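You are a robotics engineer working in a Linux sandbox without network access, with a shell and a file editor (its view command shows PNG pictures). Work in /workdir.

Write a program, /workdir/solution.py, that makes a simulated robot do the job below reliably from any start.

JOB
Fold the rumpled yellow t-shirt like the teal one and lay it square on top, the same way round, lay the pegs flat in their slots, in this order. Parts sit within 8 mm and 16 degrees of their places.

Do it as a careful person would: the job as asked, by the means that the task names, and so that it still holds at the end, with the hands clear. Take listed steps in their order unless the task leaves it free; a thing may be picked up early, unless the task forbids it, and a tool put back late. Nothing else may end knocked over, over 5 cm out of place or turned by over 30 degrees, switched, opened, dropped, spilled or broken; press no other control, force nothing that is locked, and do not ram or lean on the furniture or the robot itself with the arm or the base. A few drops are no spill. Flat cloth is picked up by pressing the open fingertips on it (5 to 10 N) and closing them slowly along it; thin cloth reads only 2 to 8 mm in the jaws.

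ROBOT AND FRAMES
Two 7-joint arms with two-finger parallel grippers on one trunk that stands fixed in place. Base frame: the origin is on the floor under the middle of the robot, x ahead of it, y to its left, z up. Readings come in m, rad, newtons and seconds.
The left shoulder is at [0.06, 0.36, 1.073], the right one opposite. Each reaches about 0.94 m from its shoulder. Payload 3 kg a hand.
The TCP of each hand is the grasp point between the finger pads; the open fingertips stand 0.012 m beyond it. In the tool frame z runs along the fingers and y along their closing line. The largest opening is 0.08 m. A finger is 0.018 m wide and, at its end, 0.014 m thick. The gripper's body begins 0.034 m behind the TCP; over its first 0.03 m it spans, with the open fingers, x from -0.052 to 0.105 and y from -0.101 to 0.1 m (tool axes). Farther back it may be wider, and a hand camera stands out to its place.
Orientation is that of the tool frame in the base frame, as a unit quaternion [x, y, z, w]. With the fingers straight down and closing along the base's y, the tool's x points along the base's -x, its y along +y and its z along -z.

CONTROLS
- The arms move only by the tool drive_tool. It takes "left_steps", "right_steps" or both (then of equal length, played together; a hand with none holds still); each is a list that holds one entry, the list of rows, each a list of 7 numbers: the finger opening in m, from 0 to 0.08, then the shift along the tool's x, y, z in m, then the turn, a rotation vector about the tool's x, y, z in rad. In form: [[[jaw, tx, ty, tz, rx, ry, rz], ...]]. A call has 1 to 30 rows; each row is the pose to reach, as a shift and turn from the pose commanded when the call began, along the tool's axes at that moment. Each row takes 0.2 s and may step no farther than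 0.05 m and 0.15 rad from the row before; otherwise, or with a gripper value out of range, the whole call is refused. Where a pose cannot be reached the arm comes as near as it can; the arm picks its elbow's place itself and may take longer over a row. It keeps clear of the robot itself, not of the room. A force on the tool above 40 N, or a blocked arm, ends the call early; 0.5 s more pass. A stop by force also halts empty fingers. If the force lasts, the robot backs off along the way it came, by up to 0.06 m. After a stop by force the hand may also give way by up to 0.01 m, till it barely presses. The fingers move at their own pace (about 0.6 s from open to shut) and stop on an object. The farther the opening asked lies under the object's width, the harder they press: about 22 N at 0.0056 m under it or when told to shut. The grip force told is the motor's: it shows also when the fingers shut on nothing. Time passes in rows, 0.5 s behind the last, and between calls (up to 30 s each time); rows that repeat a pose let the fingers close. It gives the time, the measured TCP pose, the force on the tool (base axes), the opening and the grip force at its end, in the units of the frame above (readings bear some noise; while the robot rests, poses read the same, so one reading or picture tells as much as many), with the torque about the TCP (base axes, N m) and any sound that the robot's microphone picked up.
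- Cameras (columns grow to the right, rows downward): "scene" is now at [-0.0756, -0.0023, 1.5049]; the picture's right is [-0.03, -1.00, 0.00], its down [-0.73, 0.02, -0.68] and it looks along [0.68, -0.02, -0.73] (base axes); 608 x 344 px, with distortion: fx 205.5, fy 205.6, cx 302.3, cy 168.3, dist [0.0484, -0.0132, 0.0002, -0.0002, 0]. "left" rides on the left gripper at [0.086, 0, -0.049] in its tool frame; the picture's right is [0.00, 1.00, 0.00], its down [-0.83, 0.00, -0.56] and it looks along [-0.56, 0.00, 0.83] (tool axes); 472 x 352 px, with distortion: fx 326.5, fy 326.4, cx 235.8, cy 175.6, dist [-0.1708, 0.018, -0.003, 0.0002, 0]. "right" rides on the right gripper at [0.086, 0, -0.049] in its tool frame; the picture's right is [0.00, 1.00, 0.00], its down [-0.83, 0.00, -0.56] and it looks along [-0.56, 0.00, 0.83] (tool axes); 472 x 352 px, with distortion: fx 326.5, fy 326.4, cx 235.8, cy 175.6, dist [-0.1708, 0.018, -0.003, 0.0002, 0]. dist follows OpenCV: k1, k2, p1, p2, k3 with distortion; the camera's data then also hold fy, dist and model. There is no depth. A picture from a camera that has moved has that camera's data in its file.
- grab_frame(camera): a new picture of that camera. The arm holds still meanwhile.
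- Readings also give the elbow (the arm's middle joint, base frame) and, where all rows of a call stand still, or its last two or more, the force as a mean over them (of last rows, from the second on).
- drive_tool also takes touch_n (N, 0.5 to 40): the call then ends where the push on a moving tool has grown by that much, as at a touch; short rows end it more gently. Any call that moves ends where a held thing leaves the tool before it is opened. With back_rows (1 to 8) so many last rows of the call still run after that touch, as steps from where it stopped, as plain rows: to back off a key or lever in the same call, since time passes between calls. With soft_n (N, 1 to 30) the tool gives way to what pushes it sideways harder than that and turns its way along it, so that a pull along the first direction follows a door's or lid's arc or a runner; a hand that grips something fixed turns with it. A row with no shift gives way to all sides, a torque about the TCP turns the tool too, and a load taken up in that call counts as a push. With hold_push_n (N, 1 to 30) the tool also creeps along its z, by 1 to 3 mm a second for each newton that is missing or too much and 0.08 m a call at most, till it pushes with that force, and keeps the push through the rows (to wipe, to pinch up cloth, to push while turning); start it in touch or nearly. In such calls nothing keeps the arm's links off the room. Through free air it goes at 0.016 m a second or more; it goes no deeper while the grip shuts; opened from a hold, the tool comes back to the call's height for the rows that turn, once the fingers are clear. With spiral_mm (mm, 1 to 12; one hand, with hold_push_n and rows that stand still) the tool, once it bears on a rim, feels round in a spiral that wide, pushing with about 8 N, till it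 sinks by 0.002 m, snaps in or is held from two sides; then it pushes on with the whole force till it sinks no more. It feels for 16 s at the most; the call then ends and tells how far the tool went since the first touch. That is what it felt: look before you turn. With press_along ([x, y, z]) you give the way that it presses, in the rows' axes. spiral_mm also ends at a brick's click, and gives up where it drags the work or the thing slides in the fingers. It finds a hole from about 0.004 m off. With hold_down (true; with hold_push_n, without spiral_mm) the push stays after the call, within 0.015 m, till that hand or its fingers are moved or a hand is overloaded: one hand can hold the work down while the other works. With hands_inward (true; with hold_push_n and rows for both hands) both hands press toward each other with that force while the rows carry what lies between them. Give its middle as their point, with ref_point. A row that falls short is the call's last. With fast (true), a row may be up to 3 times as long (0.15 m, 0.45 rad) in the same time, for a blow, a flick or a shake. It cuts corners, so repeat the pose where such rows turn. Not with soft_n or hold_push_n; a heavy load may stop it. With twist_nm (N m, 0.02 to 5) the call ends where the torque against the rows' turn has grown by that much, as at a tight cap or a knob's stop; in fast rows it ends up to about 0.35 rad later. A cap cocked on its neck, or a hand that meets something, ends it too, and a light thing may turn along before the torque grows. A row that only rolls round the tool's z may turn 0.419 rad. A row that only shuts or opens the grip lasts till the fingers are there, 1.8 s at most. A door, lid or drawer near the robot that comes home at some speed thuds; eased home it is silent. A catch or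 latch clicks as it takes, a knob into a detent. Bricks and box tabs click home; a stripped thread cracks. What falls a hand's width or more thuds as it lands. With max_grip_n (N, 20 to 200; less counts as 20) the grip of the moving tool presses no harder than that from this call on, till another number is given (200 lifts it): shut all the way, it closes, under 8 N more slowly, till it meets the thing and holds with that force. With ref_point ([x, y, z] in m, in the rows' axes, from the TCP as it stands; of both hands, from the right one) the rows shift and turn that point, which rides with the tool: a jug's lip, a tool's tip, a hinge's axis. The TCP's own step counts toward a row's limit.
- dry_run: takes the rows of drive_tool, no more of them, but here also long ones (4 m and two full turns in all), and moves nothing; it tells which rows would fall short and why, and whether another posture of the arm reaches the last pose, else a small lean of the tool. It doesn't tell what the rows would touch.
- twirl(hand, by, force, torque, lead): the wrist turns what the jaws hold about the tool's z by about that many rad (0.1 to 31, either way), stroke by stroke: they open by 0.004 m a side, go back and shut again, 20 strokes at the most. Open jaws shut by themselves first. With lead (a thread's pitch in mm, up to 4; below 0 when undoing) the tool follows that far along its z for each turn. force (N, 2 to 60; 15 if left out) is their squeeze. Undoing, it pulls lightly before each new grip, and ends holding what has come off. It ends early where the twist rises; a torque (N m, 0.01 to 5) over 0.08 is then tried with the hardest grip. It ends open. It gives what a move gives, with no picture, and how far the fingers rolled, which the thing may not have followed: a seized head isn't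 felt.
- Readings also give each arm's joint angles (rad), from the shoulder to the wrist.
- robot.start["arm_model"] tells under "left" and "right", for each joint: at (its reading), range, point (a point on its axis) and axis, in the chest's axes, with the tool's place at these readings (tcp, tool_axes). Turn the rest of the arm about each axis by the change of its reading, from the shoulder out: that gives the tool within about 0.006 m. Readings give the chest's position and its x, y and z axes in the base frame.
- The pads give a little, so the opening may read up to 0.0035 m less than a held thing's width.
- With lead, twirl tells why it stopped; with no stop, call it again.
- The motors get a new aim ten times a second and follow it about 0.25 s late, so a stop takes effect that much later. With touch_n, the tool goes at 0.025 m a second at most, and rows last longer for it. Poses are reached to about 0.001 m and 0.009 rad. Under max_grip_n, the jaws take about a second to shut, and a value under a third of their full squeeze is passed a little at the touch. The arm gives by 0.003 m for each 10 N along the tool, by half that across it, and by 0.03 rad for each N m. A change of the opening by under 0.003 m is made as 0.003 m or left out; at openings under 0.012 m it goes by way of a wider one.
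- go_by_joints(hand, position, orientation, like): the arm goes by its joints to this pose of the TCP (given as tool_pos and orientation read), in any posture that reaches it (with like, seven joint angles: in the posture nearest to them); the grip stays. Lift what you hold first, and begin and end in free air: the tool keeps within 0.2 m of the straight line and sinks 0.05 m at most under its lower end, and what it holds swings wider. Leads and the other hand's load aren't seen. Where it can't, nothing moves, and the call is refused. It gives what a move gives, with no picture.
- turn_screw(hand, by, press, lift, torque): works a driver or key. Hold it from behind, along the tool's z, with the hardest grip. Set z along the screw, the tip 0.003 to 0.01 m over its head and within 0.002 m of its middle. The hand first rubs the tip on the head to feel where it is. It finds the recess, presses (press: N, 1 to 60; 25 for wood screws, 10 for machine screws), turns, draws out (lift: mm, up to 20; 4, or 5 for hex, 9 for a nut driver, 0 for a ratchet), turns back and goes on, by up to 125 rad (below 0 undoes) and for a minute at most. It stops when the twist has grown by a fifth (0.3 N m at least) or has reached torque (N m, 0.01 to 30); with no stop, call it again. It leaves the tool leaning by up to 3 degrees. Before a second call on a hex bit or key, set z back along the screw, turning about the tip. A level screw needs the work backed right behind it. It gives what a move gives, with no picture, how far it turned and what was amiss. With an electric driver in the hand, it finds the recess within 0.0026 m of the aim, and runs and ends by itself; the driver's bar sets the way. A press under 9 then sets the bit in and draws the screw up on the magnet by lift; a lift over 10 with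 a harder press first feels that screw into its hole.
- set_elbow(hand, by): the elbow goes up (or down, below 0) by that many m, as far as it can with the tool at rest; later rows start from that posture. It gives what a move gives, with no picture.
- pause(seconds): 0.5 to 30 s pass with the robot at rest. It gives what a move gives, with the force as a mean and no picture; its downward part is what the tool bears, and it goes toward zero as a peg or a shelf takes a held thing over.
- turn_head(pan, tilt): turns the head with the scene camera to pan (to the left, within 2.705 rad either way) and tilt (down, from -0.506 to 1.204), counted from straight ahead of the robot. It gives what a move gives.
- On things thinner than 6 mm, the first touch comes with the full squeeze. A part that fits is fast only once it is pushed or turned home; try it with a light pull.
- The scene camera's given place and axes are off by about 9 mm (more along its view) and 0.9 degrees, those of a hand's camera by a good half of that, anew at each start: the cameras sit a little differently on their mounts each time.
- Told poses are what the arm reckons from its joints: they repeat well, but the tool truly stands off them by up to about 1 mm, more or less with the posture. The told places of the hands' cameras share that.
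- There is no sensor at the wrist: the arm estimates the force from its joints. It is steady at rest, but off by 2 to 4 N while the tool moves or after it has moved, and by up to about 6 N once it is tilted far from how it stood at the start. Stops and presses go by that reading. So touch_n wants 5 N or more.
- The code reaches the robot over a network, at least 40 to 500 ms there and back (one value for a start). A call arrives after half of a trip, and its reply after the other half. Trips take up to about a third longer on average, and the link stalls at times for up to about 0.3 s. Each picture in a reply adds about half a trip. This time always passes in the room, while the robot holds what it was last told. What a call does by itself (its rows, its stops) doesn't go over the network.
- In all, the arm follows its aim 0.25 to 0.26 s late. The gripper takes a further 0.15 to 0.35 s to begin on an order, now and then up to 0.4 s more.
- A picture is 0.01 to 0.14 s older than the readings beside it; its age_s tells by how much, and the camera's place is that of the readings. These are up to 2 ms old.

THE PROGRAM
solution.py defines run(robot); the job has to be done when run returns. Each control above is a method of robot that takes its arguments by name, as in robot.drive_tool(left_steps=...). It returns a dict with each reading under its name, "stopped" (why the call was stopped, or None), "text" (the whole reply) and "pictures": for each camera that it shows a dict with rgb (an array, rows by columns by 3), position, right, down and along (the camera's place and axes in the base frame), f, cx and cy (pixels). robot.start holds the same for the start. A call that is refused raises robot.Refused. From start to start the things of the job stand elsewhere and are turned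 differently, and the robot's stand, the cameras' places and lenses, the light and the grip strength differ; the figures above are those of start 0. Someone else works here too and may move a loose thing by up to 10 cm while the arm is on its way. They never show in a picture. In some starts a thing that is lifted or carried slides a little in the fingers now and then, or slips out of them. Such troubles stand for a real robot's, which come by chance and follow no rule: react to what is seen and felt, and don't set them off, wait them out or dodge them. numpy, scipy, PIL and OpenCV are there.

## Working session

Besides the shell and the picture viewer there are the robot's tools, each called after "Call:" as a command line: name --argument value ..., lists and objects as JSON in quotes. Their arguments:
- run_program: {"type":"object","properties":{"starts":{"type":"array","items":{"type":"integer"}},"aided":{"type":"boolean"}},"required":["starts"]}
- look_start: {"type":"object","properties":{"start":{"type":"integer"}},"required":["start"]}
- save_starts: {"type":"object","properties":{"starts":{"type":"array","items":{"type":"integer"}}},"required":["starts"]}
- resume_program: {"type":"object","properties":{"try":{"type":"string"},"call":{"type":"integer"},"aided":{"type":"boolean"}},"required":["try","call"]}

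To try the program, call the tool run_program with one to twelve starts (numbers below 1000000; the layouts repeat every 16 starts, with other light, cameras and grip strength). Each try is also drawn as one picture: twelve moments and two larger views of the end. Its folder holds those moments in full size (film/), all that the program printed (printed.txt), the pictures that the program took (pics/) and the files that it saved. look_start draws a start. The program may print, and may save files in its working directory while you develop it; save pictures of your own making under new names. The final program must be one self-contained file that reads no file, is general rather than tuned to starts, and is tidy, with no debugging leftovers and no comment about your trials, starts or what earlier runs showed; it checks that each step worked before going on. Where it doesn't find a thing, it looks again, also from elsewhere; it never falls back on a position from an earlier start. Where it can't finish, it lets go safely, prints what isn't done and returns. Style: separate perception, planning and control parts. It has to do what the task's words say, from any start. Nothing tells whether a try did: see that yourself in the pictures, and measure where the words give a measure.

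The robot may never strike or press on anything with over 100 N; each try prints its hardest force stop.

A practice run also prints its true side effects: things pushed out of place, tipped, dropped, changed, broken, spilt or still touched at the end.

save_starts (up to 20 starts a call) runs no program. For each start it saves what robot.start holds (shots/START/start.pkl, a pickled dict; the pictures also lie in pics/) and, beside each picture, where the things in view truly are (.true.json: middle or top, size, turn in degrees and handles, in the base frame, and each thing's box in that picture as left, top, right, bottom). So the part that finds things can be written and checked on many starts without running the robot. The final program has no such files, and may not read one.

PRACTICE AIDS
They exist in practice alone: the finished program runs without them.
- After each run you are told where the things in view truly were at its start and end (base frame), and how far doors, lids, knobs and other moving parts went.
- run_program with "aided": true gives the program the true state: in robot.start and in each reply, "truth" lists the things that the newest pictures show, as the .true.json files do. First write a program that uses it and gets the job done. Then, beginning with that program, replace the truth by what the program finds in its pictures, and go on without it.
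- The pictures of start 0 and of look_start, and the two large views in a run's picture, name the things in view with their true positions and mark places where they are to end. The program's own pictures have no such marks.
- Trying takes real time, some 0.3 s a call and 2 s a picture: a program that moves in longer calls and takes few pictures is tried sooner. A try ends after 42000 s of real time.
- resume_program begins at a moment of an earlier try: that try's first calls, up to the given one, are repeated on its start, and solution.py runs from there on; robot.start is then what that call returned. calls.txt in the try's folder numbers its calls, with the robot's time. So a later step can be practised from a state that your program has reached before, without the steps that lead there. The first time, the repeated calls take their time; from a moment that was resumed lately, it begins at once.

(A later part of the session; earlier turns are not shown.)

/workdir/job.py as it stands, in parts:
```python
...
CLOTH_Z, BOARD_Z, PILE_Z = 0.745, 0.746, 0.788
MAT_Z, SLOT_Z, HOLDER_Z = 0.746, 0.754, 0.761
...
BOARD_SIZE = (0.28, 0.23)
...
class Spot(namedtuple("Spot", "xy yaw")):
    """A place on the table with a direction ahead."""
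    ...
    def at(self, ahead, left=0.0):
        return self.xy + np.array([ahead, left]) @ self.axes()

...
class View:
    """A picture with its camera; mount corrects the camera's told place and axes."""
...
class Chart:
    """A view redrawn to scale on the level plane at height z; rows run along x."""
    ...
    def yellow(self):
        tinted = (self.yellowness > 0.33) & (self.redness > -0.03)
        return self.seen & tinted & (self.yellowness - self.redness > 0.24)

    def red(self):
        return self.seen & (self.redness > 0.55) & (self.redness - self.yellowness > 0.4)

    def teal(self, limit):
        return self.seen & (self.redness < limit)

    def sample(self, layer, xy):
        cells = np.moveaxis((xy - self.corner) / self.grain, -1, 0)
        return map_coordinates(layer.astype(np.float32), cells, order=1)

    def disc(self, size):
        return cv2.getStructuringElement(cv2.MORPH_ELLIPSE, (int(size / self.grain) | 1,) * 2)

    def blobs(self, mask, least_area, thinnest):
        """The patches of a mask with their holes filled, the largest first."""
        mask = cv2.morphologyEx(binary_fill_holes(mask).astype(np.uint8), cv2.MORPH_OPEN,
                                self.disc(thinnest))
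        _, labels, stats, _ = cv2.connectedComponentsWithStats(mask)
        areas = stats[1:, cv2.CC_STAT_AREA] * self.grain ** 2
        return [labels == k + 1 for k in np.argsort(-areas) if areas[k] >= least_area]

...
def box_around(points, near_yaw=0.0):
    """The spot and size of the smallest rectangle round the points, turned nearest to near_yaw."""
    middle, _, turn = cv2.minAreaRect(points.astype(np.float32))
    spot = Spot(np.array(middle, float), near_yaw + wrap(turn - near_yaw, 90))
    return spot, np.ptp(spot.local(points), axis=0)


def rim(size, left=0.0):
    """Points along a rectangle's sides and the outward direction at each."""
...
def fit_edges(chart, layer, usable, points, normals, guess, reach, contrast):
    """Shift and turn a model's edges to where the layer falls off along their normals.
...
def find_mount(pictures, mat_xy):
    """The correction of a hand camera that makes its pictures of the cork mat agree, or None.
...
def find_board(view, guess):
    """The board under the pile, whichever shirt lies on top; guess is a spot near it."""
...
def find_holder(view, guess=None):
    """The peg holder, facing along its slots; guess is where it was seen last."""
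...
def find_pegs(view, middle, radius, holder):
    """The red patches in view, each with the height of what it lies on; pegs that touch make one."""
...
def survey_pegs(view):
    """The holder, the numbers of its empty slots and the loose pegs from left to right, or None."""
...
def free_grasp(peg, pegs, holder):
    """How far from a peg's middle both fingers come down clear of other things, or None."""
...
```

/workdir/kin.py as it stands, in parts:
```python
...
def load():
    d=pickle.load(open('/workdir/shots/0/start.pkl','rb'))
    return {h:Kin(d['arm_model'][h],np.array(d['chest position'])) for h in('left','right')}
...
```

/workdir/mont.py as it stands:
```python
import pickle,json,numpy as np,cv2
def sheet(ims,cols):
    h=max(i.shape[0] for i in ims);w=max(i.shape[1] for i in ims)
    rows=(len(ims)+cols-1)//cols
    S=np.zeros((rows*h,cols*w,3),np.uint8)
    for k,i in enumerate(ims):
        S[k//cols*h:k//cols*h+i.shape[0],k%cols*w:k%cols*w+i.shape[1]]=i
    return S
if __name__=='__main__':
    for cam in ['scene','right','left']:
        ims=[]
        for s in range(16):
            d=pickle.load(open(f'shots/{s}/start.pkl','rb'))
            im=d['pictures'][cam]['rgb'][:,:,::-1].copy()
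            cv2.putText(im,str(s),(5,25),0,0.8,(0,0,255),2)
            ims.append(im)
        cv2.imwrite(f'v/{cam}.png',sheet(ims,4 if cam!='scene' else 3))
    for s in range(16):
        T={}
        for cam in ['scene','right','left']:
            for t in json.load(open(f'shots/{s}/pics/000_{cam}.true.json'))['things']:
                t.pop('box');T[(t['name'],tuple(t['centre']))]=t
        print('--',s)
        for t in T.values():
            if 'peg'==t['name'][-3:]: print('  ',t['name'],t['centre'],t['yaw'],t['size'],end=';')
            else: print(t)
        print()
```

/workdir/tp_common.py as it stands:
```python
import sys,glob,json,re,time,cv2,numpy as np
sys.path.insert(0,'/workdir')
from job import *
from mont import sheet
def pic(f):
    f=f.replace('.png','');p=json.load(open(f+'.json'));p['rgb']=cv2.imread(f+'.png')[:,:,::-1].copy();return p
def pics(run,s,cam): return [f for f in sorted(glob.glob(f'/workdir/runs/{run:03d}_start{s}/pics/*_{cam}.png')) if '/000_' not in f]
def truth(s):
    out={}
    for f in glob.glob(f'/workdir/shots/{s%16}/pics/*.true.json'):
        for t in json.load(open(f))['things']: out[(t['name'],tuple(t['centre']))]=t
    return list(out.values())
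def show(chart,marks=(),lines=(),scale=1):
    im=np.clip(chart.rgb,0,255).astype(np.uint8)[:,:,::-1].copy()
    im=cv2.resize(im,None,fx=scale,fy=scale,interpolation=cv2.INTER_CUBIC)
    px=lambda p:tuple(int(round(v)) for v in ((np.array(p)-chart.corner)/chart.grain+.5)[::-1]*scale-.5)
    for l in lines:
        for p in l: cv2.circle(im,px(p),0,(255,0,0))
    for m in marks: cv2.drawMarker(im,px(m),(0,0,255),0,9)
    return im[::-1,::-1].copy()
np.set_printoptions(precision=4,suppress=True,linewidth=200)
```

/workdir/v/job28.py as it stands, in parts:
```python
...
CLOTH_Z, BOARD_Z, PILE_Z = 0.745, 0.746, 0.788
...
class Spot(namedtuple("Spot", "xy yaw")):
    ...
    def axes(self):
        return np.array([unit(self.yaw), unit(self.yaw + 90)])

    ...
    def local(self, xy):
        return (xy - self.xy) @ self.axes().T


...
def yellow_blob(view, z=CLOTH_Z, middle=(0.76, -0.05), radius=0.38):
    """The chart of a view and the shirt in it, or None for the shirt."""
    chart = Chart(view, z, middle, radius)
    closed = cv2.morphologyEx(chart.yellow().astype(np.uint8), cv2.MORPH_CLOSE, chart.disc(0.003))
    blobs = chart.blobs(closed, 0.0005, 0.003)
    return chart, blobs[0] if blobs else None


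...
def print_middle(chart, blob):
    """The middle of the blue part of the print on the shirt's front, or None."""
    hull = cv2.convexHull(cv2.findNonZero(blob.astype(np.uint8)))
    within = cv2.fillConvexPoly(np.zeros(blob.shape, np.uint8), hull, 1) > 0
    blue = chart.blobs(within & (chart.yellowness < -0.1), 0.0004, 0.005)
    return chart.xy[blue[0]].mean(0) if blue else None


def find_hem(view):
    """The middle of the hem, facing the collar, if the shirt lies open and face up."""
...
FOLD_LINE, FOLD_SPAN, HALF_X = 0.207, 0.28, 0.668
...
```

View /workdir/v/a.png

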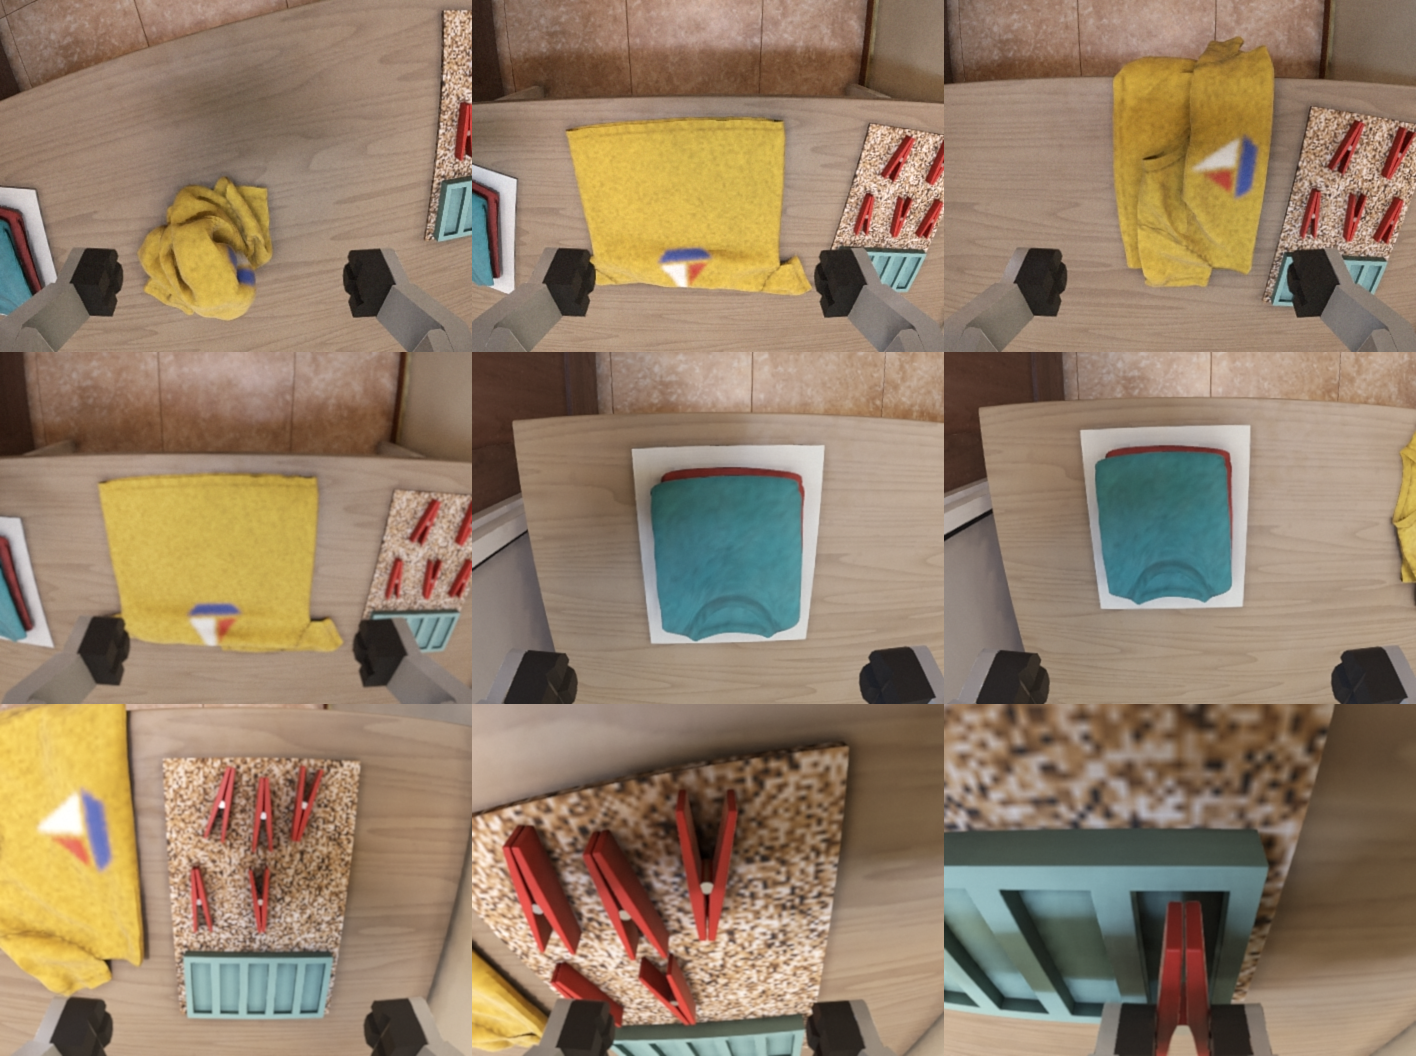

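```bash
cd /workdir; cat > t67.py <<'E'
from tp_common import *
import job
R='runs/028_start67/pics/'
ims=[]
for f in ('051_right','053_right','056_right'):
    v=View(pic(R+f));guess=Spot(np.array([0.75,-0.47]),0.)
    chart=Chart(v,BOARD_Z,guess.xy,0.33,0.0015)
    cloth=chart.teal(-0.25)|chart.yellow()
    im=show(chart);im[chart.yellow()[::-1,::-1]]=(0,0,255);ims.append(im)
    tb=chart.sample(chart.yellowness,np.array([[.75,-.25],[.75,-.6],[.6,-.42],[.75,-.42]]));print(f,'yellowness',tb,'redness',chart.sample(chart.redness,np.array([[.75,-.25],[.75,-.6],[.6,-.42],[.75,-.42]])),'blue',chart.sample(chart.blue,np.array([[.75,-.25],[.75,-.6],[.6,-.42],[.75,-.42]])))
    print([b.sum()*chart.grain**2 for b in chart.blobs(cloth,0.02,0.01)],find_board(v,guess))
mount=find_mount([pic(R+f) for f in('006_left','008_left','011_left','013_left')],find_holder(View(pic(R+'004_left'))).at(-0.15));print(mount)
for f in ('063_left','085_left','092_left','200_left'):
    s=survey_pegs(View(pic(R+f),mount));print(f,s.holder,s.empty,[(p.spot.xy.round(3),round(p.spot.yaw),p.size.round(3),p.floor) for p in s.loose])
    if f=='085_left': S=s
v=View(pic(R+'075_left'),mount);print('held',find_holder(v,S.holder))
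v=View(pic(R+'088_left'),mount);ps=find_pegs(v,S.loose[0].spot.xy,0.09,S.holder);print([(p.spot.xy.round(3),round(p.spot.yaw),p.size.round(3),p.floor,free_grasp(p,ps,S.holder)) for p in ps])
c=Chart(v,MAT_Z+.008,S.loose[0].spot.xy,0.09,0.0004);im=show(c);im[c.red()[::-1,::-1]]=(255,0,0);ims.append(im)
cv2.imwrite('v/a.png',sheet([cv2.resize(i,(440,440)) for i in ims],4))
E
python3 t67.py; sed -n 45,75p runs/028_start67/calls.txt | tr '\n' ';'
```

```text
051_right yellowness [ 0.1147  0.1128  0.0272 -0.0713] redness [ 0.1175  0.128   0.0456 -0.6069] blue [4.9695 4.7056 5.1342 4.9444]
[np.float64(0.046289250000000004)] None
053_right yellowness [ 0.1138  0.1375  0.0326 -0.075 ] redness [ 0.114   0.142   0.0436 -0.6278] blue [4.9792 4.719  5.1318 4.8728]
[np.float64(0.044624250000000004)] None
056_right yellowness [ 0.1142  0.1364  0.0156 -0.0438] redness [ 0.1089  0.152   0.0272 -0.5646] blue [5.1011 4.7259 5.3735 5.1383]
[np.float64(0.0453645)] None
[-0.0009 -0.0038  0.0047 -0.     -0.0003  0.0054]
063_left Spot(xy=array([0.8625, 0.2956]), yaw=np.float64(0.0)) [0, 1, 2, 3, 4] [(array([0.746, 0.362]), -6, array([0.07 , 0.018]), 0.746), (array([0.643, 0.336]), -11, array([0.073, 0.019]), 0.746), (array([0.747, 0.296]), 4, array([0.069, 0.021]), 0.746), (array([0.643, 0.256]), -14, array([0.071, 0.021]), 0.746), (array([0.746, 0.229]), 6, array([0.07 , 0.019]), 0.746)]
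085_left Spot(xy=array([0.8635, 0.2964]), yaw=np.float64(-0.4903780950659156)) [0, 1, 2, 3, 4] [(array([0.643, 0.337]), -10, array([0.072, 0.019]), 0.746), (array([0.653, 0.297]), 0, array([0.072, 0.02 ]), 0.746), (array([0.747, 0.296]), 4, array([0.069, 0.021]), 0.746), (array([0.643, 0.256]), -13, array([0.071, 0.021]), 0.746), (array([0.746, 0.23 ]), 6, array([0.07 , 0.019]), 0.746)]
092_left Spot(xy=array([0.8633, 0.2962]), yaw=np.float64(-0.5833126251455534)) [0, 1, 2, 3, 4] [(array([0.643, 0.337]), -10, array([0.072, 0.019]), 0.746), (array([0.653, 0.297]), 0, array([0.072, 0.02 ]), 0.746), (array([0.747, 0.296]), 3, array([0.069, 0.021]), 0.746), (array([0.642, 0.256]), -14, array([0.071, 0.021]), 0.746), (array([0.746, 0.229]), 6, array([0.07 , 0.018]), 0.746)]
200_left Spot(xy=array([0.8615, 0.2962]), yaw=np.float64(0.8419996717267871)) [1, 2, 3, 4] [(array([0.653, 0.297]), 0, array([0.071, 0.02 ]), 0.746), (array([0.747, 0.296]), 4, array([0.068, 0.02 ]), 0.746), (array([0.642, 0.256]), -14, array([0.071, 0.021]), 0.746), (array([0.746, 0.229]), 6, array([0.069, 0.018]), 0.746)]
held Spot(xy=array([0.8626, 0.2954]), yaw=np.float64(-0.23650663154134177))
[(array([0.668, 0.296]), -3, array([0.1 , 0.02]), 0.746, None), (array([0.644, 0.257]), -9, array([0.072, 0.011]), 0.746, 0.021), (array([0.643, 0.336]), -10, array([0.072, 0.021]), 0.746, None)]
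45 93.6 s drive_tool;46 96.1 s go_by_joints;47 97.4 s go_by_joints;48 99.4 s drive_tool;49 99.7 s grab_frame;50 102.5 s drive_tool;51 102.7 s grab_frame;52 104.1 s drive_tool;53 105.8 s drive_tool;54 107.1 s drive_tool;55 108.1 s drive_tool;56 109.6 s drive_tool;57 111.1 s drive_tool;58 112.4 s drive_tool;59 112.5 s grab_frame;60 114.0 s drive_tool;61 116.2 s drive_tool;62 118.3 s drive_tool;63 120.6 s drive_tool;64 121.9 s drive_tool;65 123.0 s drive_tool;66 125.0 s drive_tool;67 125.2 s grab_frame;68 128.0 s drive_tool;69 128.1 s grab_frame;70 129.4 s drive_tool;71 130.5 s drive_tool;72 132.4 s drive_tool;73 132.6 s grab_frame;74 135.4 s drive_tool;75 135.6 s grab_frame;
```

View /workdir/v/a.png

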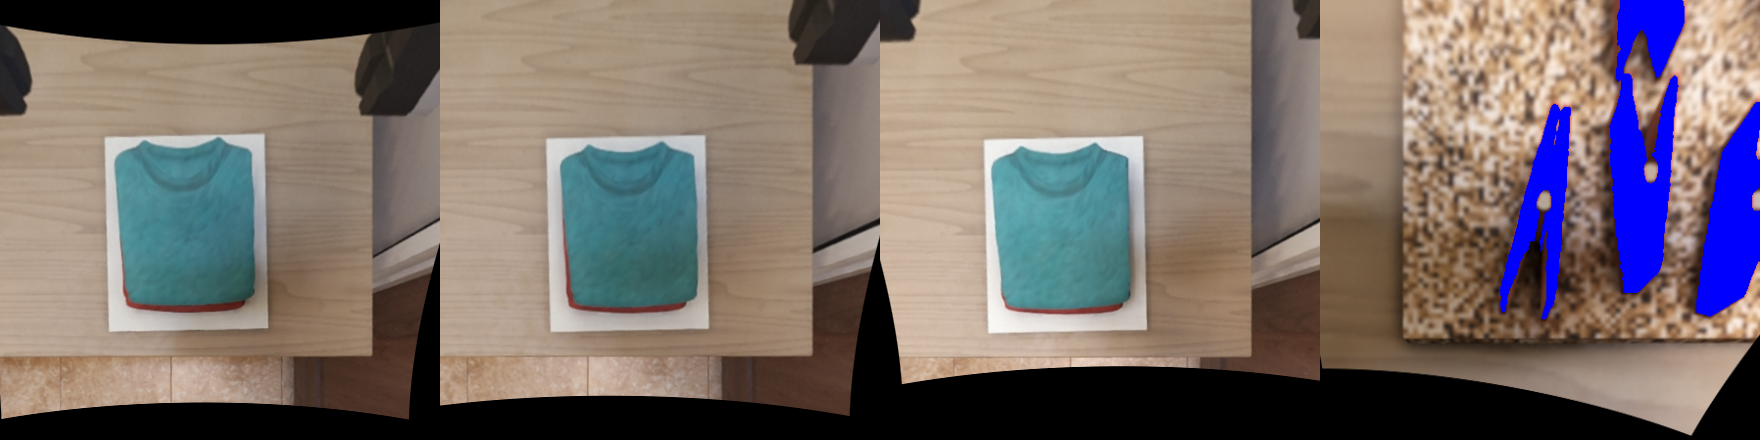

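```bash
cd /workdir; cat > t67.py <<'E'
from tp_common import *
import job
R='runs/028_start67/pics/'
for f in ('051_right','053_right','056_right'):
    v=View(pic(R+f));guess=Spot(np.array([0.75,-0.47]),0.)
    chart=Chart(v,BOARD_Z,guess.xy,0.33,0.0015)
    cloth=chart.teal(-0.25)|chart.yellow()
    blob=chart.blobs(cloth,0.02,0.01)[0]
    top,size=box_around(chart.xy[blob]);lift=(PILE_Z-BOARD_Z)/(v.place[2]-BOARD_Z);g=Spot(top.xy+(v.place[:2]-top.xy)*lift,top.yaw)
    covered=cv2.dilate((cloth|chart.red()).astype(np.uint8),chart.disc(0.003))>0
    print(f,g,size)
    for sc in(1,1.01,1.02,1.03,1.04):
        print('  ',sc,fit_edges(chart,chart.blue,chart.seen&~covered,*rim(np.array(BOARD_SIZE)*sc),g,0.024,0.15))
E
python3 t67.py; sed -n 84,106p runs/028_start72/calls.txt | tr '\n' ';'; python3 -c "
from PIL import Image
fs=['72/pics/112_left','72/pics/115_left','72/pics/127_left','72/pics/145_left','72/pics/147_left','72/pics/214_left']
import glob
W,H=472,352
m=Image.new('RGB',(3*W,2*H))
for k,f in enumerate(fs):
    g=glob.glob('runs/028_start%s.png'%f)
    m.paste(Image.open(g[0]).resize((W,H)),((k%3)*W,(k//3)*H))
m.save('v/a.png')
"
```

```text
051_right Spot(xy=array([ 0.7251, -0.4235]), yaw=2.353313446044922) [0.2455 0.2043]
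   1 (Spot(xy=array([ 0.7223, -0.4158]), yaw=np.float64(0.9193801572823697)), np.float32(0.55570203))
   1.01 (Spot(xy=array([ 0.7244, -0.421 ]), yaw=np.float64(1.2004620099309053)), np.float32(0.70692444))
   1.02 (Spot(xy=array([ 0.73  , -0.4204]), yaw=np.float64(1.2205258018193104)), np.float32(0.9272128))
   1.03 (Spot(xy=array([ 0.7303, -0.4206]), yaw=np.float64(1.258075354190686)), np.float32(0.9856826))
   1.04 (Spot(xy=array([ 0.7302, -0.4205]), yaw=np.float64(1.2109658468793127)), np.float32(0.99411386))
053_right Spot(xy=array([ 0.7257, -0.4243]), yaw=2.4195261001586914) [0.2417 0.2009]
   1 (Spot(xy=array([ 0.7219, -0.4183]), yaw=np.float64(1.2110563460478767)), np.float32(0.51865566))
   1.01 (Spot(xy=array([ 0.7281, -0.4222]), yaw=np.float64(1.234746294788268)), np.float32(0.84230083))
   1.02 (Spot(xy=array([ 0.7289, -0.4221]), yaw=np.float64(1.1824353831956267)), np.float32(0.9736704))
   1.03 (Spot(xy=array([ 0.7289, -0.4221]), yaw=np.float64(1.2040462910651637)), np.float32(0.9927101))
   1.04 (Spot(xy=array([ 0.7288, -0.4226]), yaw=np.float64(1.1681141930949788)), np.float32(0.99447715))
056_right Spot(xy=array([ 0.7244, -0.4226]), yaw=2.385960578918457) [0.2431 0.2035]
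   1 (Spot(xy=array([ 0.7212, -0.426 ]), yaw=np.float64(1.1129800889925754)), np.float32(0.573733))
   1.01 (Spot(xy=array([ 0.7268, -0.4192]), yaw=np.float64(1.1314831920838073)), np.float32(0.8234332))
   1.02 (Spot(xy=array([ 0.7272, -0.4188]), yaw=np.float64(1.1726608895928086)), np.float32(0.96506023))
   1.03 (Spot(xy=array([ 0.7271, -0.4189]), yaw=np.float64(1.2602707259115147)), np.float32(0.9896295))
   1.04 (Spot(xy=array([ 0.7273, -0.4191]), yaw=np.float64(1.243612979752848)), np.float32(0.9919992))
84 243.0 s drive_tool;85 243.5 s grab_frame;86 246.8 s drive_tool;87 247.2 s grab_frame;88 249.2 s drive_tool;89 251.1 s drive_tool;90 252.7 s drive_tool;91 253.9 s drive_tool;92 255.7 s drive_tool;93 257.2 s drive_tool;94 260.1 s drive_tool;95 261.6 s drive_tool;96 262.8 s drive_tool;97 265.3 s drive_tool;98 265.7 s grab_frame;99 268.8 s drive_tool;100 269.3 s grab_frame;101 271.2 s drive_tool;102 273.3 s drive_tool;103 274.9 s drive_tool;104 276.1 s drive_tool;105 278.3 s drive_tool;106 280.9 s drive_tool;
```

View /workdir/v/a.png

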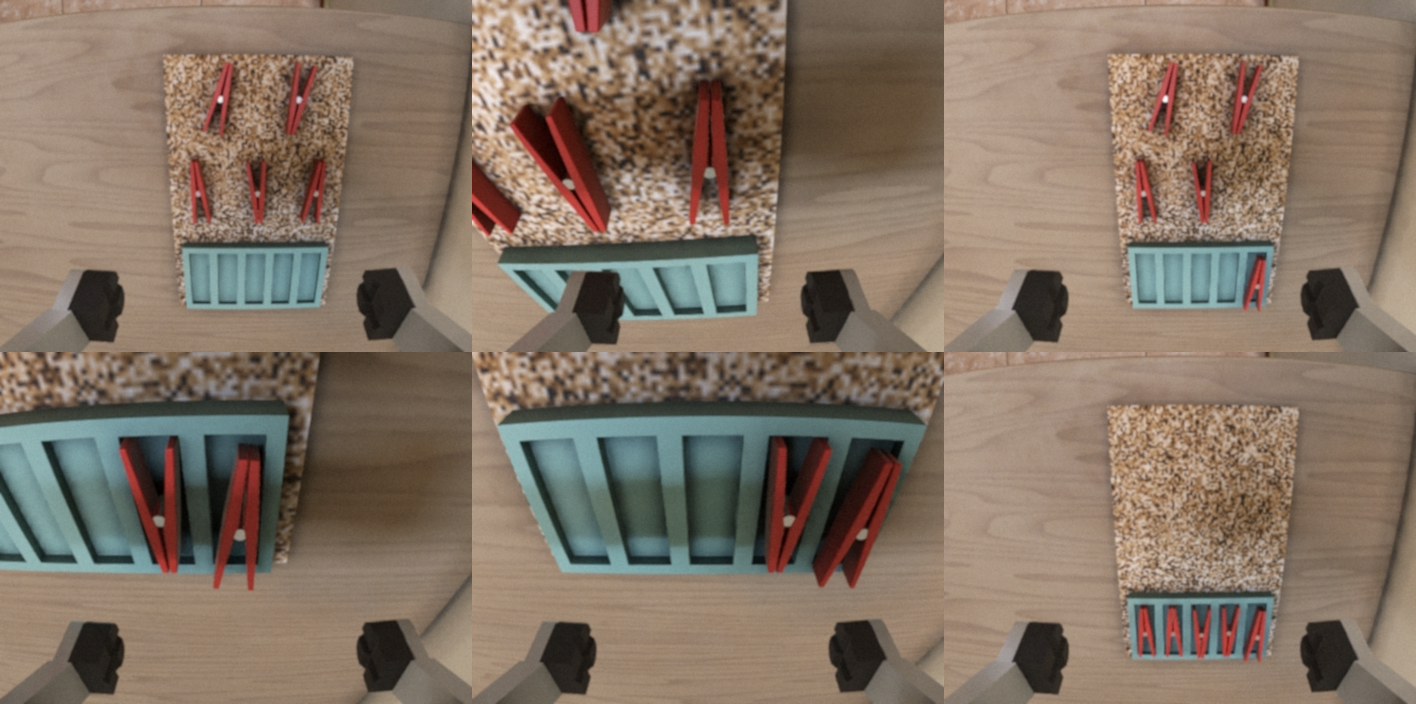

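```bash
cd /workdir
cat > tp_tuck.py <<'E'
from tp_common import *
ims=[]
for d in sorted(glob.glob('runs/02[24578]_start*')):
    fs=[f for f in sorted(glob.glob(d+'/pics/*_left.json')) if abs(json.load(open(f))['position'][0]-0.46)<0.015 and abs(json.load(open(f))['position'][2]-1.18)<0.015 and '/000_' not in f]
    if not fs: continue
    v=View(pic(fs[0][:-5]));hem=find_hem(v)
    if hem is None: print(d,'no hem');continue
    chart,blob=yellow_blob(v);a,b=hem.local(chart.xy[blob]).T
    D=[a[np.abs(b-y)<0.004].max() for y in(0.14,0.1,0,-0.1,-0.14)]
    p=hem.local(print_middle(chart,blob))
    op='';sl='';neck=''
    try:
        L=open(d+'/log.txt').read().split('\n');k=[i for i,l in enumerate(L) if '= find_hem' in l][0]
        sl=[l for l in L[:k] if 'carry' in l][0];sl=' '.join(re.findall(r' o0\.(\d+)',sl))
        for l in L[k:]:
            if 'find_half' in l or 'TROUBLE' in l: op+=' '+l.strip()[:26];break
            o=re.findall(r'\|(\w) \[[^\]]*\] o0\.(00\d+)',l)
            if o and 'pinch' in l or 'carry 23' in l: op+=' '+''.join(h+x[2:] for h,x in o)
    except Exception as e: pass
    n=sum(1 for _ in open(d+'/calls.txt'))
    C=[l.split() for l in open(d+'/calls.txt')];g=[i for i,c in enumerate(C) if 'grab' in c[-1]]
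    print(d[5:],'hem %.3f %.0f'%(hem.xy[0],hem.yaw),'D',(np.array(D)*1000).round().astype(int),'print %.0f'%(p[0]*1000),'sl',sl,'|',op,'| gap',g[9]-g[8] if len(g)>9 else '')
E
python3 tp_tuck.py
```

```text
022_start18 hem 0.624 -5 D [330 327 314 308 305] print 233 sl 0027 0025 |  l03r36 TROUBLE a side of the shir | gap 11
022_start19 hem 0.606 -2 D [325 319 227 306 304] print 240 sl 0032 0026 |  l24r46 l24r44 = find_half_fold (None, [[ | gap 10
022_start21 hem 0.616 -0 D [328 314 230 310 308] print 241 sl 0027 0027 |  l20r34 l20r31 = find_half_fold (('[0.672 | gap 10
022_start25 hem 0.582 1 D [334 326 226 304 310] print 242 sl 0031 0024 |  l39r22 l37r24 = find_half_fold (('[0.673 | gap 10
022_start28 hem 0.581 1 D [327 324 306 306 304] print 236 sl 0027 0023 |  l47r31 l43r31 = find_half_fold (('[0.668 | gap 10
022_start31 hem 0.577 2 D [332 326 313 300 303] print 239 sl 0030 0028 |  l44r35 l41r35 = find_half_fold (('[0.666 | gap 10
024_start32 hem 0.579 -0 D [337 332 318 315 310] print 235 sl 0029 0029 |  l40r29 l36r25 = find_half_fold (('[0.674 | gap 10
024_start33 hem 0.579 2 D [338 328 312 304 305] print 242 sl 0026 0026 |  l38r38 l35r35 = find_half_fold (('[0.670 | gap 10
024_start34 hem 0.583 0 D [337 339 321 316 312] print 240 sl 0029 0025 |  l40r25 l37r24 = find_half_fold (('[0.674 | gap 10
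024_start35 hem 0.585 1 D [341 336 318 318 316] print 240 sl 0031 0020 |  l37r33 l35r29 = find_half_fold (('[0.671 | gap 10
024_start36 hem 0.579 0 D [345 345 220 318 311] print 237 sl 0034 0028 |  l40r00 TROUBLE a side of the shir | gap 11
024_start37 hem 0.570 0 D [327 324 219 311 307] print 234 sl 0024 0026 |  l32r32 l15r31 = find_half_fold (('[0.672 | gap 10
024_start38 hem 0.578 -0 D [327 325 311 317 314] print 236 sl 0026 0028 |  l40r44 l36r40 = find_half_fold (('[0.669 | gap 10
024_start39 hem 0.580 0 D [332 327 305 298 302] print 229 sl 0032 0024 |  l40r24 l36r24 = find_half_fold (('[0.674 | gap 10
024_start40 hem 0.573 -2 D [331 323 213 297 298] print 227 sl 0027 0036 |  l40r44 l36r42 = find_half_fold (('[0.671 | gap 10
024_start41 hem 0.575 1 D [337 334 328 314 309] print 235 sl 0026 0023 |  l36r36 l34r35 = find_half_fold (('[0.674 | gap 10
024_start44 hem 0.579 1 D [334 334 317 317 313] print 239 sl 0027 0030 |  l45r39 l42r36 = find_half_fold (('[0.674 | gap 10
024_start47 hem 0.569 0 D [334 324 308 307 308] print 230 sl 0027 0023 |  l43r23 l43r23 = find_half_fold (('[0.675 | gap 10
025_start36 hem 0.578 0 D [346 344 221 318 311] print 237 sl  |  | gap 
027_start48 hem 0.579 1 D [340 332 313 312 309] print 236 sl 0025 0023 |  l39r30 l39r23 = find_half_fold (('[0.671 | gap 10
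027_start49 hem 0.580 0 D [341 332 316 319 314] print 236 sl 0027 0024 |  l46r38 l43r35 = find_half_fold (('[0.674 | gap 10
027_start50 hem 0.572 1 D [340 334 318 311 308] print 235 sl 0028 0028 |  l40r25 l37r25 = find_half_fold (('[0.675 | gap 10
027_start52 hem 0.574 1 D [331 328 226 316 317] print 241 sl 0026 0026 |  l46r35 l41r32 = find_half_fold (('[0.671 | gap 10
027_start54 hem 0.576 1 D [333 328 219 317 314] print 237 sl 0026 0026 |  l32r35 l17r35 = find_half_fold (('[0.675 | gap 10
027_start56 hem 0.576 1 D [336 331 314 317 314] print 241 sl 0024 0024 |  l34r34 l34r34 = find_half_fold (('[0.673 | gap 10
027_start57 hem 0.575 2 D [325 323 309 305 300] print 231 sl 0025 0025 |  l34r22 l34r22 = find_half_fold (('[0.670 | gap 10
027_start58 hem 0.563 1 D [335 329 220 314 316] print 237 sl 0029 0027 |  l38r44 l36r42 = find_half_fold (('[0.672 | gap 10
027_start59 hem 0.569 0 D [334 330 310 304 306] print 233 sl 0025 0023 |  l40r00 r65 l38r34 = find_half_fold (('[0.664 | gap 13
027_start60 hem 0.577 1 D [343 339 322 324 319] print 243 sl 0023 0021 |  l36r23 l34r23 = find_half_fold (('[0.673 | gap 10
027_start61 hem 0.576 2 D [327 321 311 301 293] print 231 sl 0027 0027 |  l37r41 l34r37 = find_half_fold (('[0.663 | gap 10
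027_start62 hem 0.578 0 D [339 337 314 312 315] print 239 sl 0026 0025 |  l38r38 l36r36 = find_half_fold (('[0.669 | gap 10
028_start64 hem 0.579 1 D [327 327 213 308 300] print 230 sl  |  | gap 10
028_start65 hem 0.569 -0 D [339 331 319 308 309] print 237 sl  |  | gap 10
028_start67 hem 0.586 1 D [342 337 227 321 319] print 245 sl  |  | gap 10
028_start68 hem 0.567 -1 D [339 334 316 313 314] print 237 sl  |  | gap 10
028_start69 hem 0.566 1 D [320 314 304 301 304] print 232 sl  |  | gap 10
028_start71 hem 0.575 0 D [329 326 315 312 311] print 235 sl  |  | gap 10
028_start72 hem 0.571 -0 D [330 325 313 305 300] print 229 sl  |  | gap 10
028_start73 hem 0.572 2 D [320 314 297 288 293] print 229 sl  |  | gap 13
028_start75 hem 0.576 0 D [326 321 308 310 306] print 228 sl  |  | gap 10
028_start76 hem 0.581 2 D [344 348 332 320 314] print 234 sl  |  | gap 10
028_start77 hem 0.574 1 D [330 333 314 313 309] print 236 sl  |  | gap 10
028_start79 hem 0.575 1 D [334 330 318 308 305] print 233 sl  |  | gap 10
```

```bash
cd /workdir; python3 -c "
from PIL import Image
import glob
fs=sorted(glob.glob('runs/028_start73/film/*'))[3:5]+['runs/028_start73/pics/053_left.png','runs/028_start73/pics/055_left.png']
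print([Image.open(f).size for f in fs])
m=Image.new('RGB',(1400,1000))
for k,f in enumerate(fs):
    i=Image.open(f);w,h=i.size
    if k<2: i=i.crop((w*3//10,h//5,w*7//10+20,h*3//4))
    m.paste(i.resize((700,500),Image.LANCZOS),((k%2)*700,(k//2)*500))
m.save('v/a.png')
"
```

```text
[(640, 400), (640, 400), (472, 352), (472, 352)]
```

View /workdir/v/a.png

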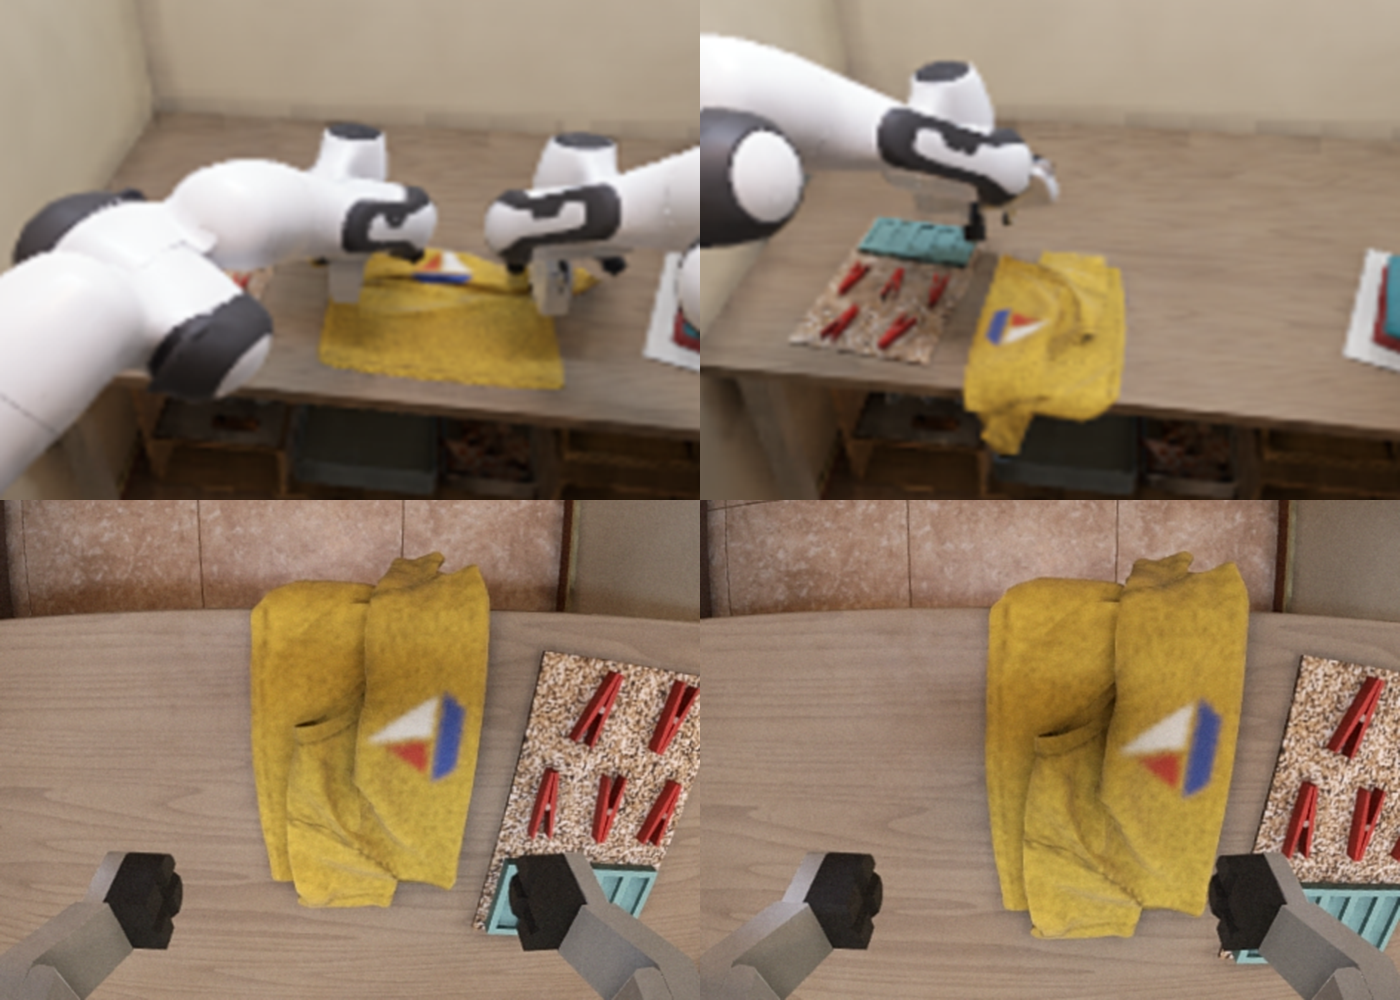

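```bash
cd /workdir; cat > tp_tuck2.py <<'E'
from tp_common import *
import ast
ims=[]
for d in sys.argv[1:]:
    d='runs/'+d
    fs=[f for f in sorted(glob.glob(d+'/pics/*_left.json')) if abs(json.load(open(f))['position'][0]-0.46)<0.015 and abs(json.load(open(f))['position'][2]-1.18)<0.015 and '/000_' not in f]
    v=View(pic(fs[0][:-5]));hem=find_hem(v)
    c=Chart(v,CLOTH_Z,hem.at(0.2),0.27,0.0008)
    R=[rim(np.array([0.014,0.018]))[0]@hem.axes()+hem.at(FOLD_LINE+a,b) for a in(-.027,.027) for b in(-.14,.14)]
    im=show(c,[],R);im=im[:480];cv2.putText(im,d[5:],(5,20),0,0.7,(0,0,255),2);ims.append(im)
cv2.imwrite('v/a.png',sheet(ims,3))
E
python3 tp_tuck2.py 028_start73 024_start36 027_start59 022_start19 027_start61 027_start60; grep -h "find_sleeves" runs/02[47]*/log.txt; grep -h "find_hem" runs/027_start59/log.txt
```

```text
  = find_sleeves ['[0.749 -0.027] -61.1', '[0.881 -0.248] 96.1']
  = find_sleeves ['[0.752 -0.027] -63.5', '[0.883 -0.248] 97.7']
  = find_sleeves ['[0.751 -0.026] -61.5', '[0.882 -0.247] 94.0']
  = find_sleeves ['[0.752 -0.028] -60.6', '[0.884 -0.249] 93.9']
  = find_sleeves ['[0.749 -0.027] -61.4', '[0.881 -0.248] 97.6']
  = find_sleeves ['[0.749 -0.028] -60.7', '[0.880 -0.248] 95.3']
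  = find_sleeves ['[0.750 -0.027] -61.1', '[0.882 -0.248] 98.4']
  = find_sleeves ['[0.749 -0.030] -58.6', '[0.879 -0.249] 92.7']
  = find_sleeves ['[0.751 -0.027] -64.6', '[0.881 -0.248] 97.2']
  = find_sleeves ['[0.750 -0.028] -62.8', '[0.880 -0.249] 93.9']
  = find_sleeves ['[0.751 -0.027] -62.3', '[0.884 -0.248] 99.4']
  = find_sleeves ['[0.751 -0.026] -62.0', '[0.883 -0.247] 98.7']
  = find_sleeves ['[0.750 -0.028] -59.3', '[0.884 -0.248] 100.8']
  = find_sleeves ['[0.749 -0.029] -60.1', '[0.881 -0.250] 96.2']
  = find_sleeves ['[0.750 -0.028] -59.2', '[0.883 -0.248] 97.9']
  = find_sleeves ['[0.751 -0.027] -63.1', '[0.875 -0.247] 79.2']
  = find_sleeves ['[0.751 -0.029] -63.9', '[0.882 -0.249] 98.8']
  = find_sleeves ['[0.751 -0.028] -63.4', '[0.883 -0.249] 99.5']
  = find_sleeves ['[0.754 -0.027] -60.5', '[0.879 -0.248] 79.9']
  = find_sleeves ['[0.750 -0.028] -60.4', '[0.880 -0.248] 92.6']
  = find_sleeves ['[0.748 -0.028] -60.3', '[0.874 -0.248] 83.2']
  = find_sleeves ['[0.752 -0.026] -64.0', '[0.883 -0.247] 98.2']
  = find_sleeves ['[0.752 -0.026] -64.4', '[0.877 -0.247] 83.9']
  = find_sleeves ['[0.750 -0.027] -63.0', '[0.882 -0.249] 97.6']
  = find_hem ('[0.570 -0.056] 0.3', [[0.574, 0.1, 0.749], [0.579, -0.216, 0.751]])
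```

View /workdir/v/a.png

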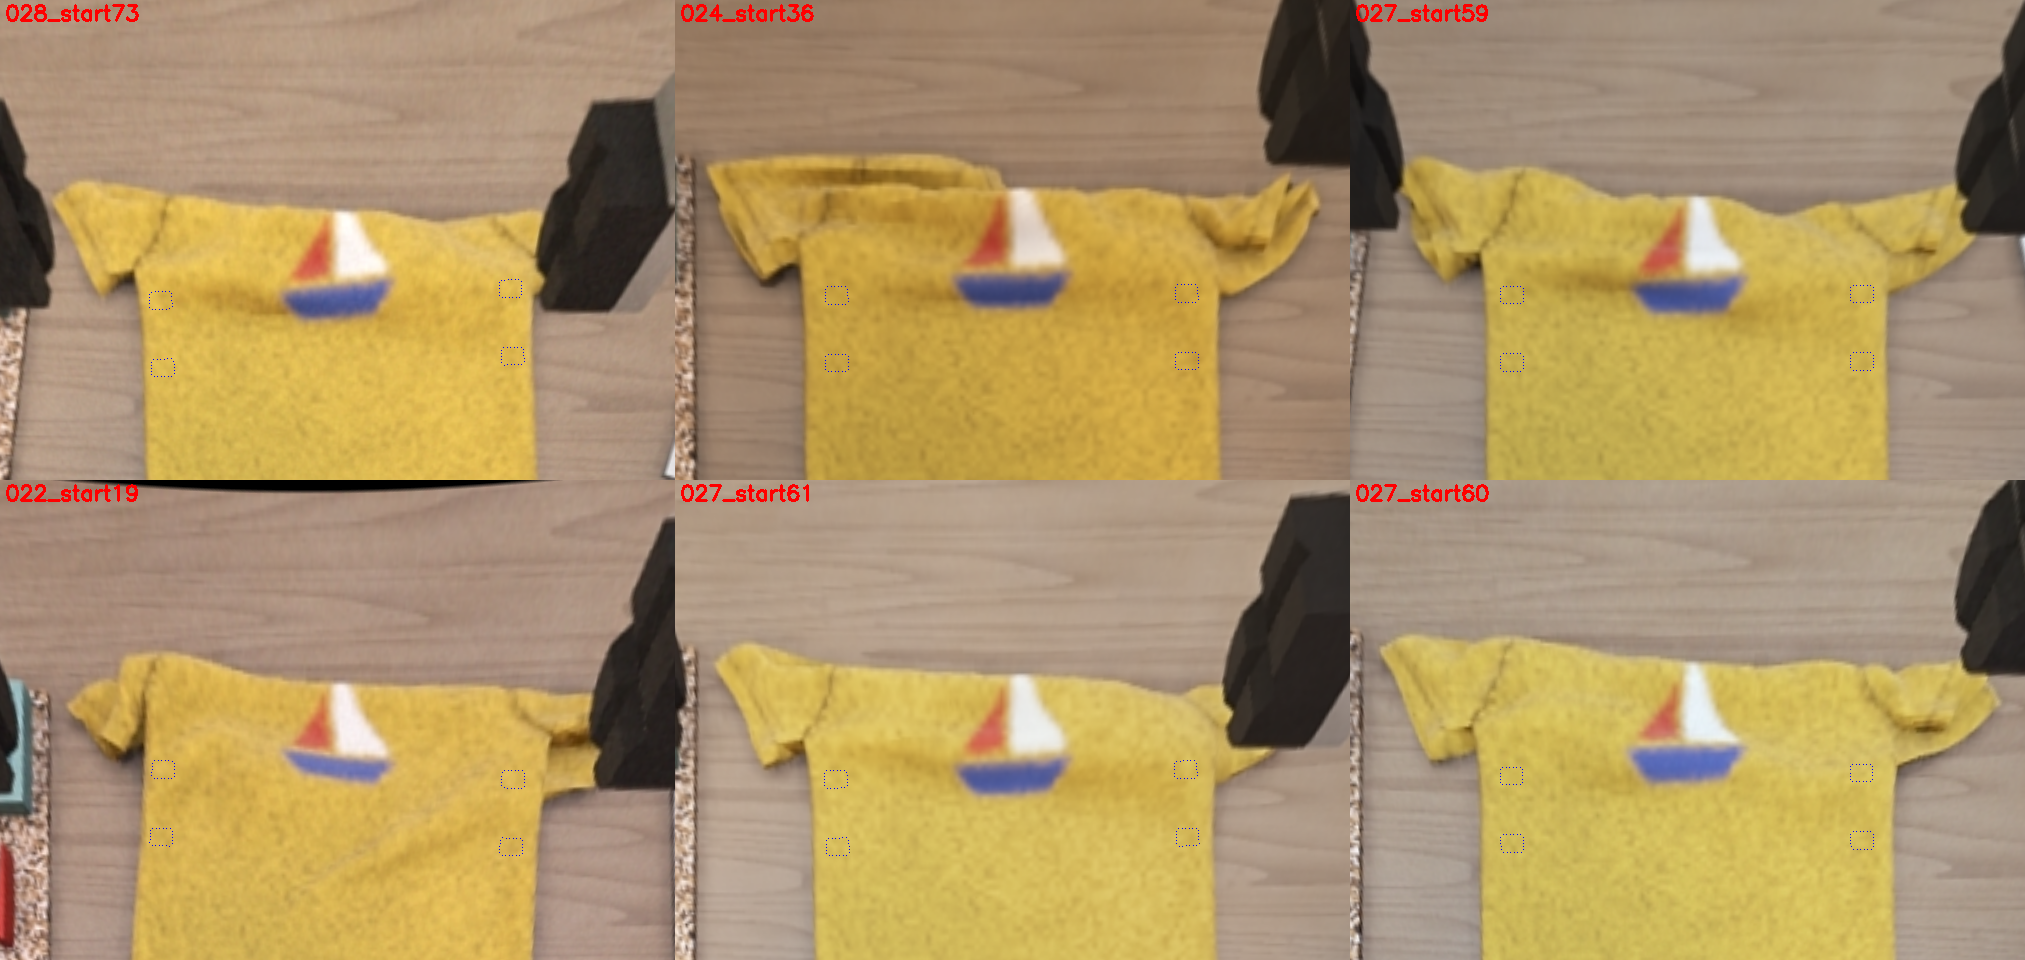

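```bash
cd /workdir; cat > t2.py <<'E'
from tp_common import *
ims=[]
for d,f,g in(('028_start73','022_right','020_left'),):
    for ff,xy in((f,(0.875,-0.225)),(g,(0.76,-0.045))):
        v=View(pic(f'runs/{d}/pics/{ff}'));c=Chart(v,CLOTH_Z,xy,0.075,0.0003)
        ims.append(show(c,[(0.87,-0.224),(0.766,-0.049)]))
v=View(pic('runs/028_start73/pics/016_left'));ims.append(show(Chart(v,CLOTH_Z,(0.82,-0.13),0.15,0.0006),[(0.87,-0.224),(0.766,-0.049)]))
for f in sorted(glob.glob('runs/02[478]_start*/film/*_3[4-7]s.png'))[:6]:
    i=cv2.imread(f)[110:290,220:400];ims.append(cv2.resize(i,(500,500),interpolation=cv2.INTER_CUBIC))
cv2.imwrite('v/a.png',sheet([i[:500,:500] for i in ims],3))
E
python3 t2.py
```

```text
(no output)
```

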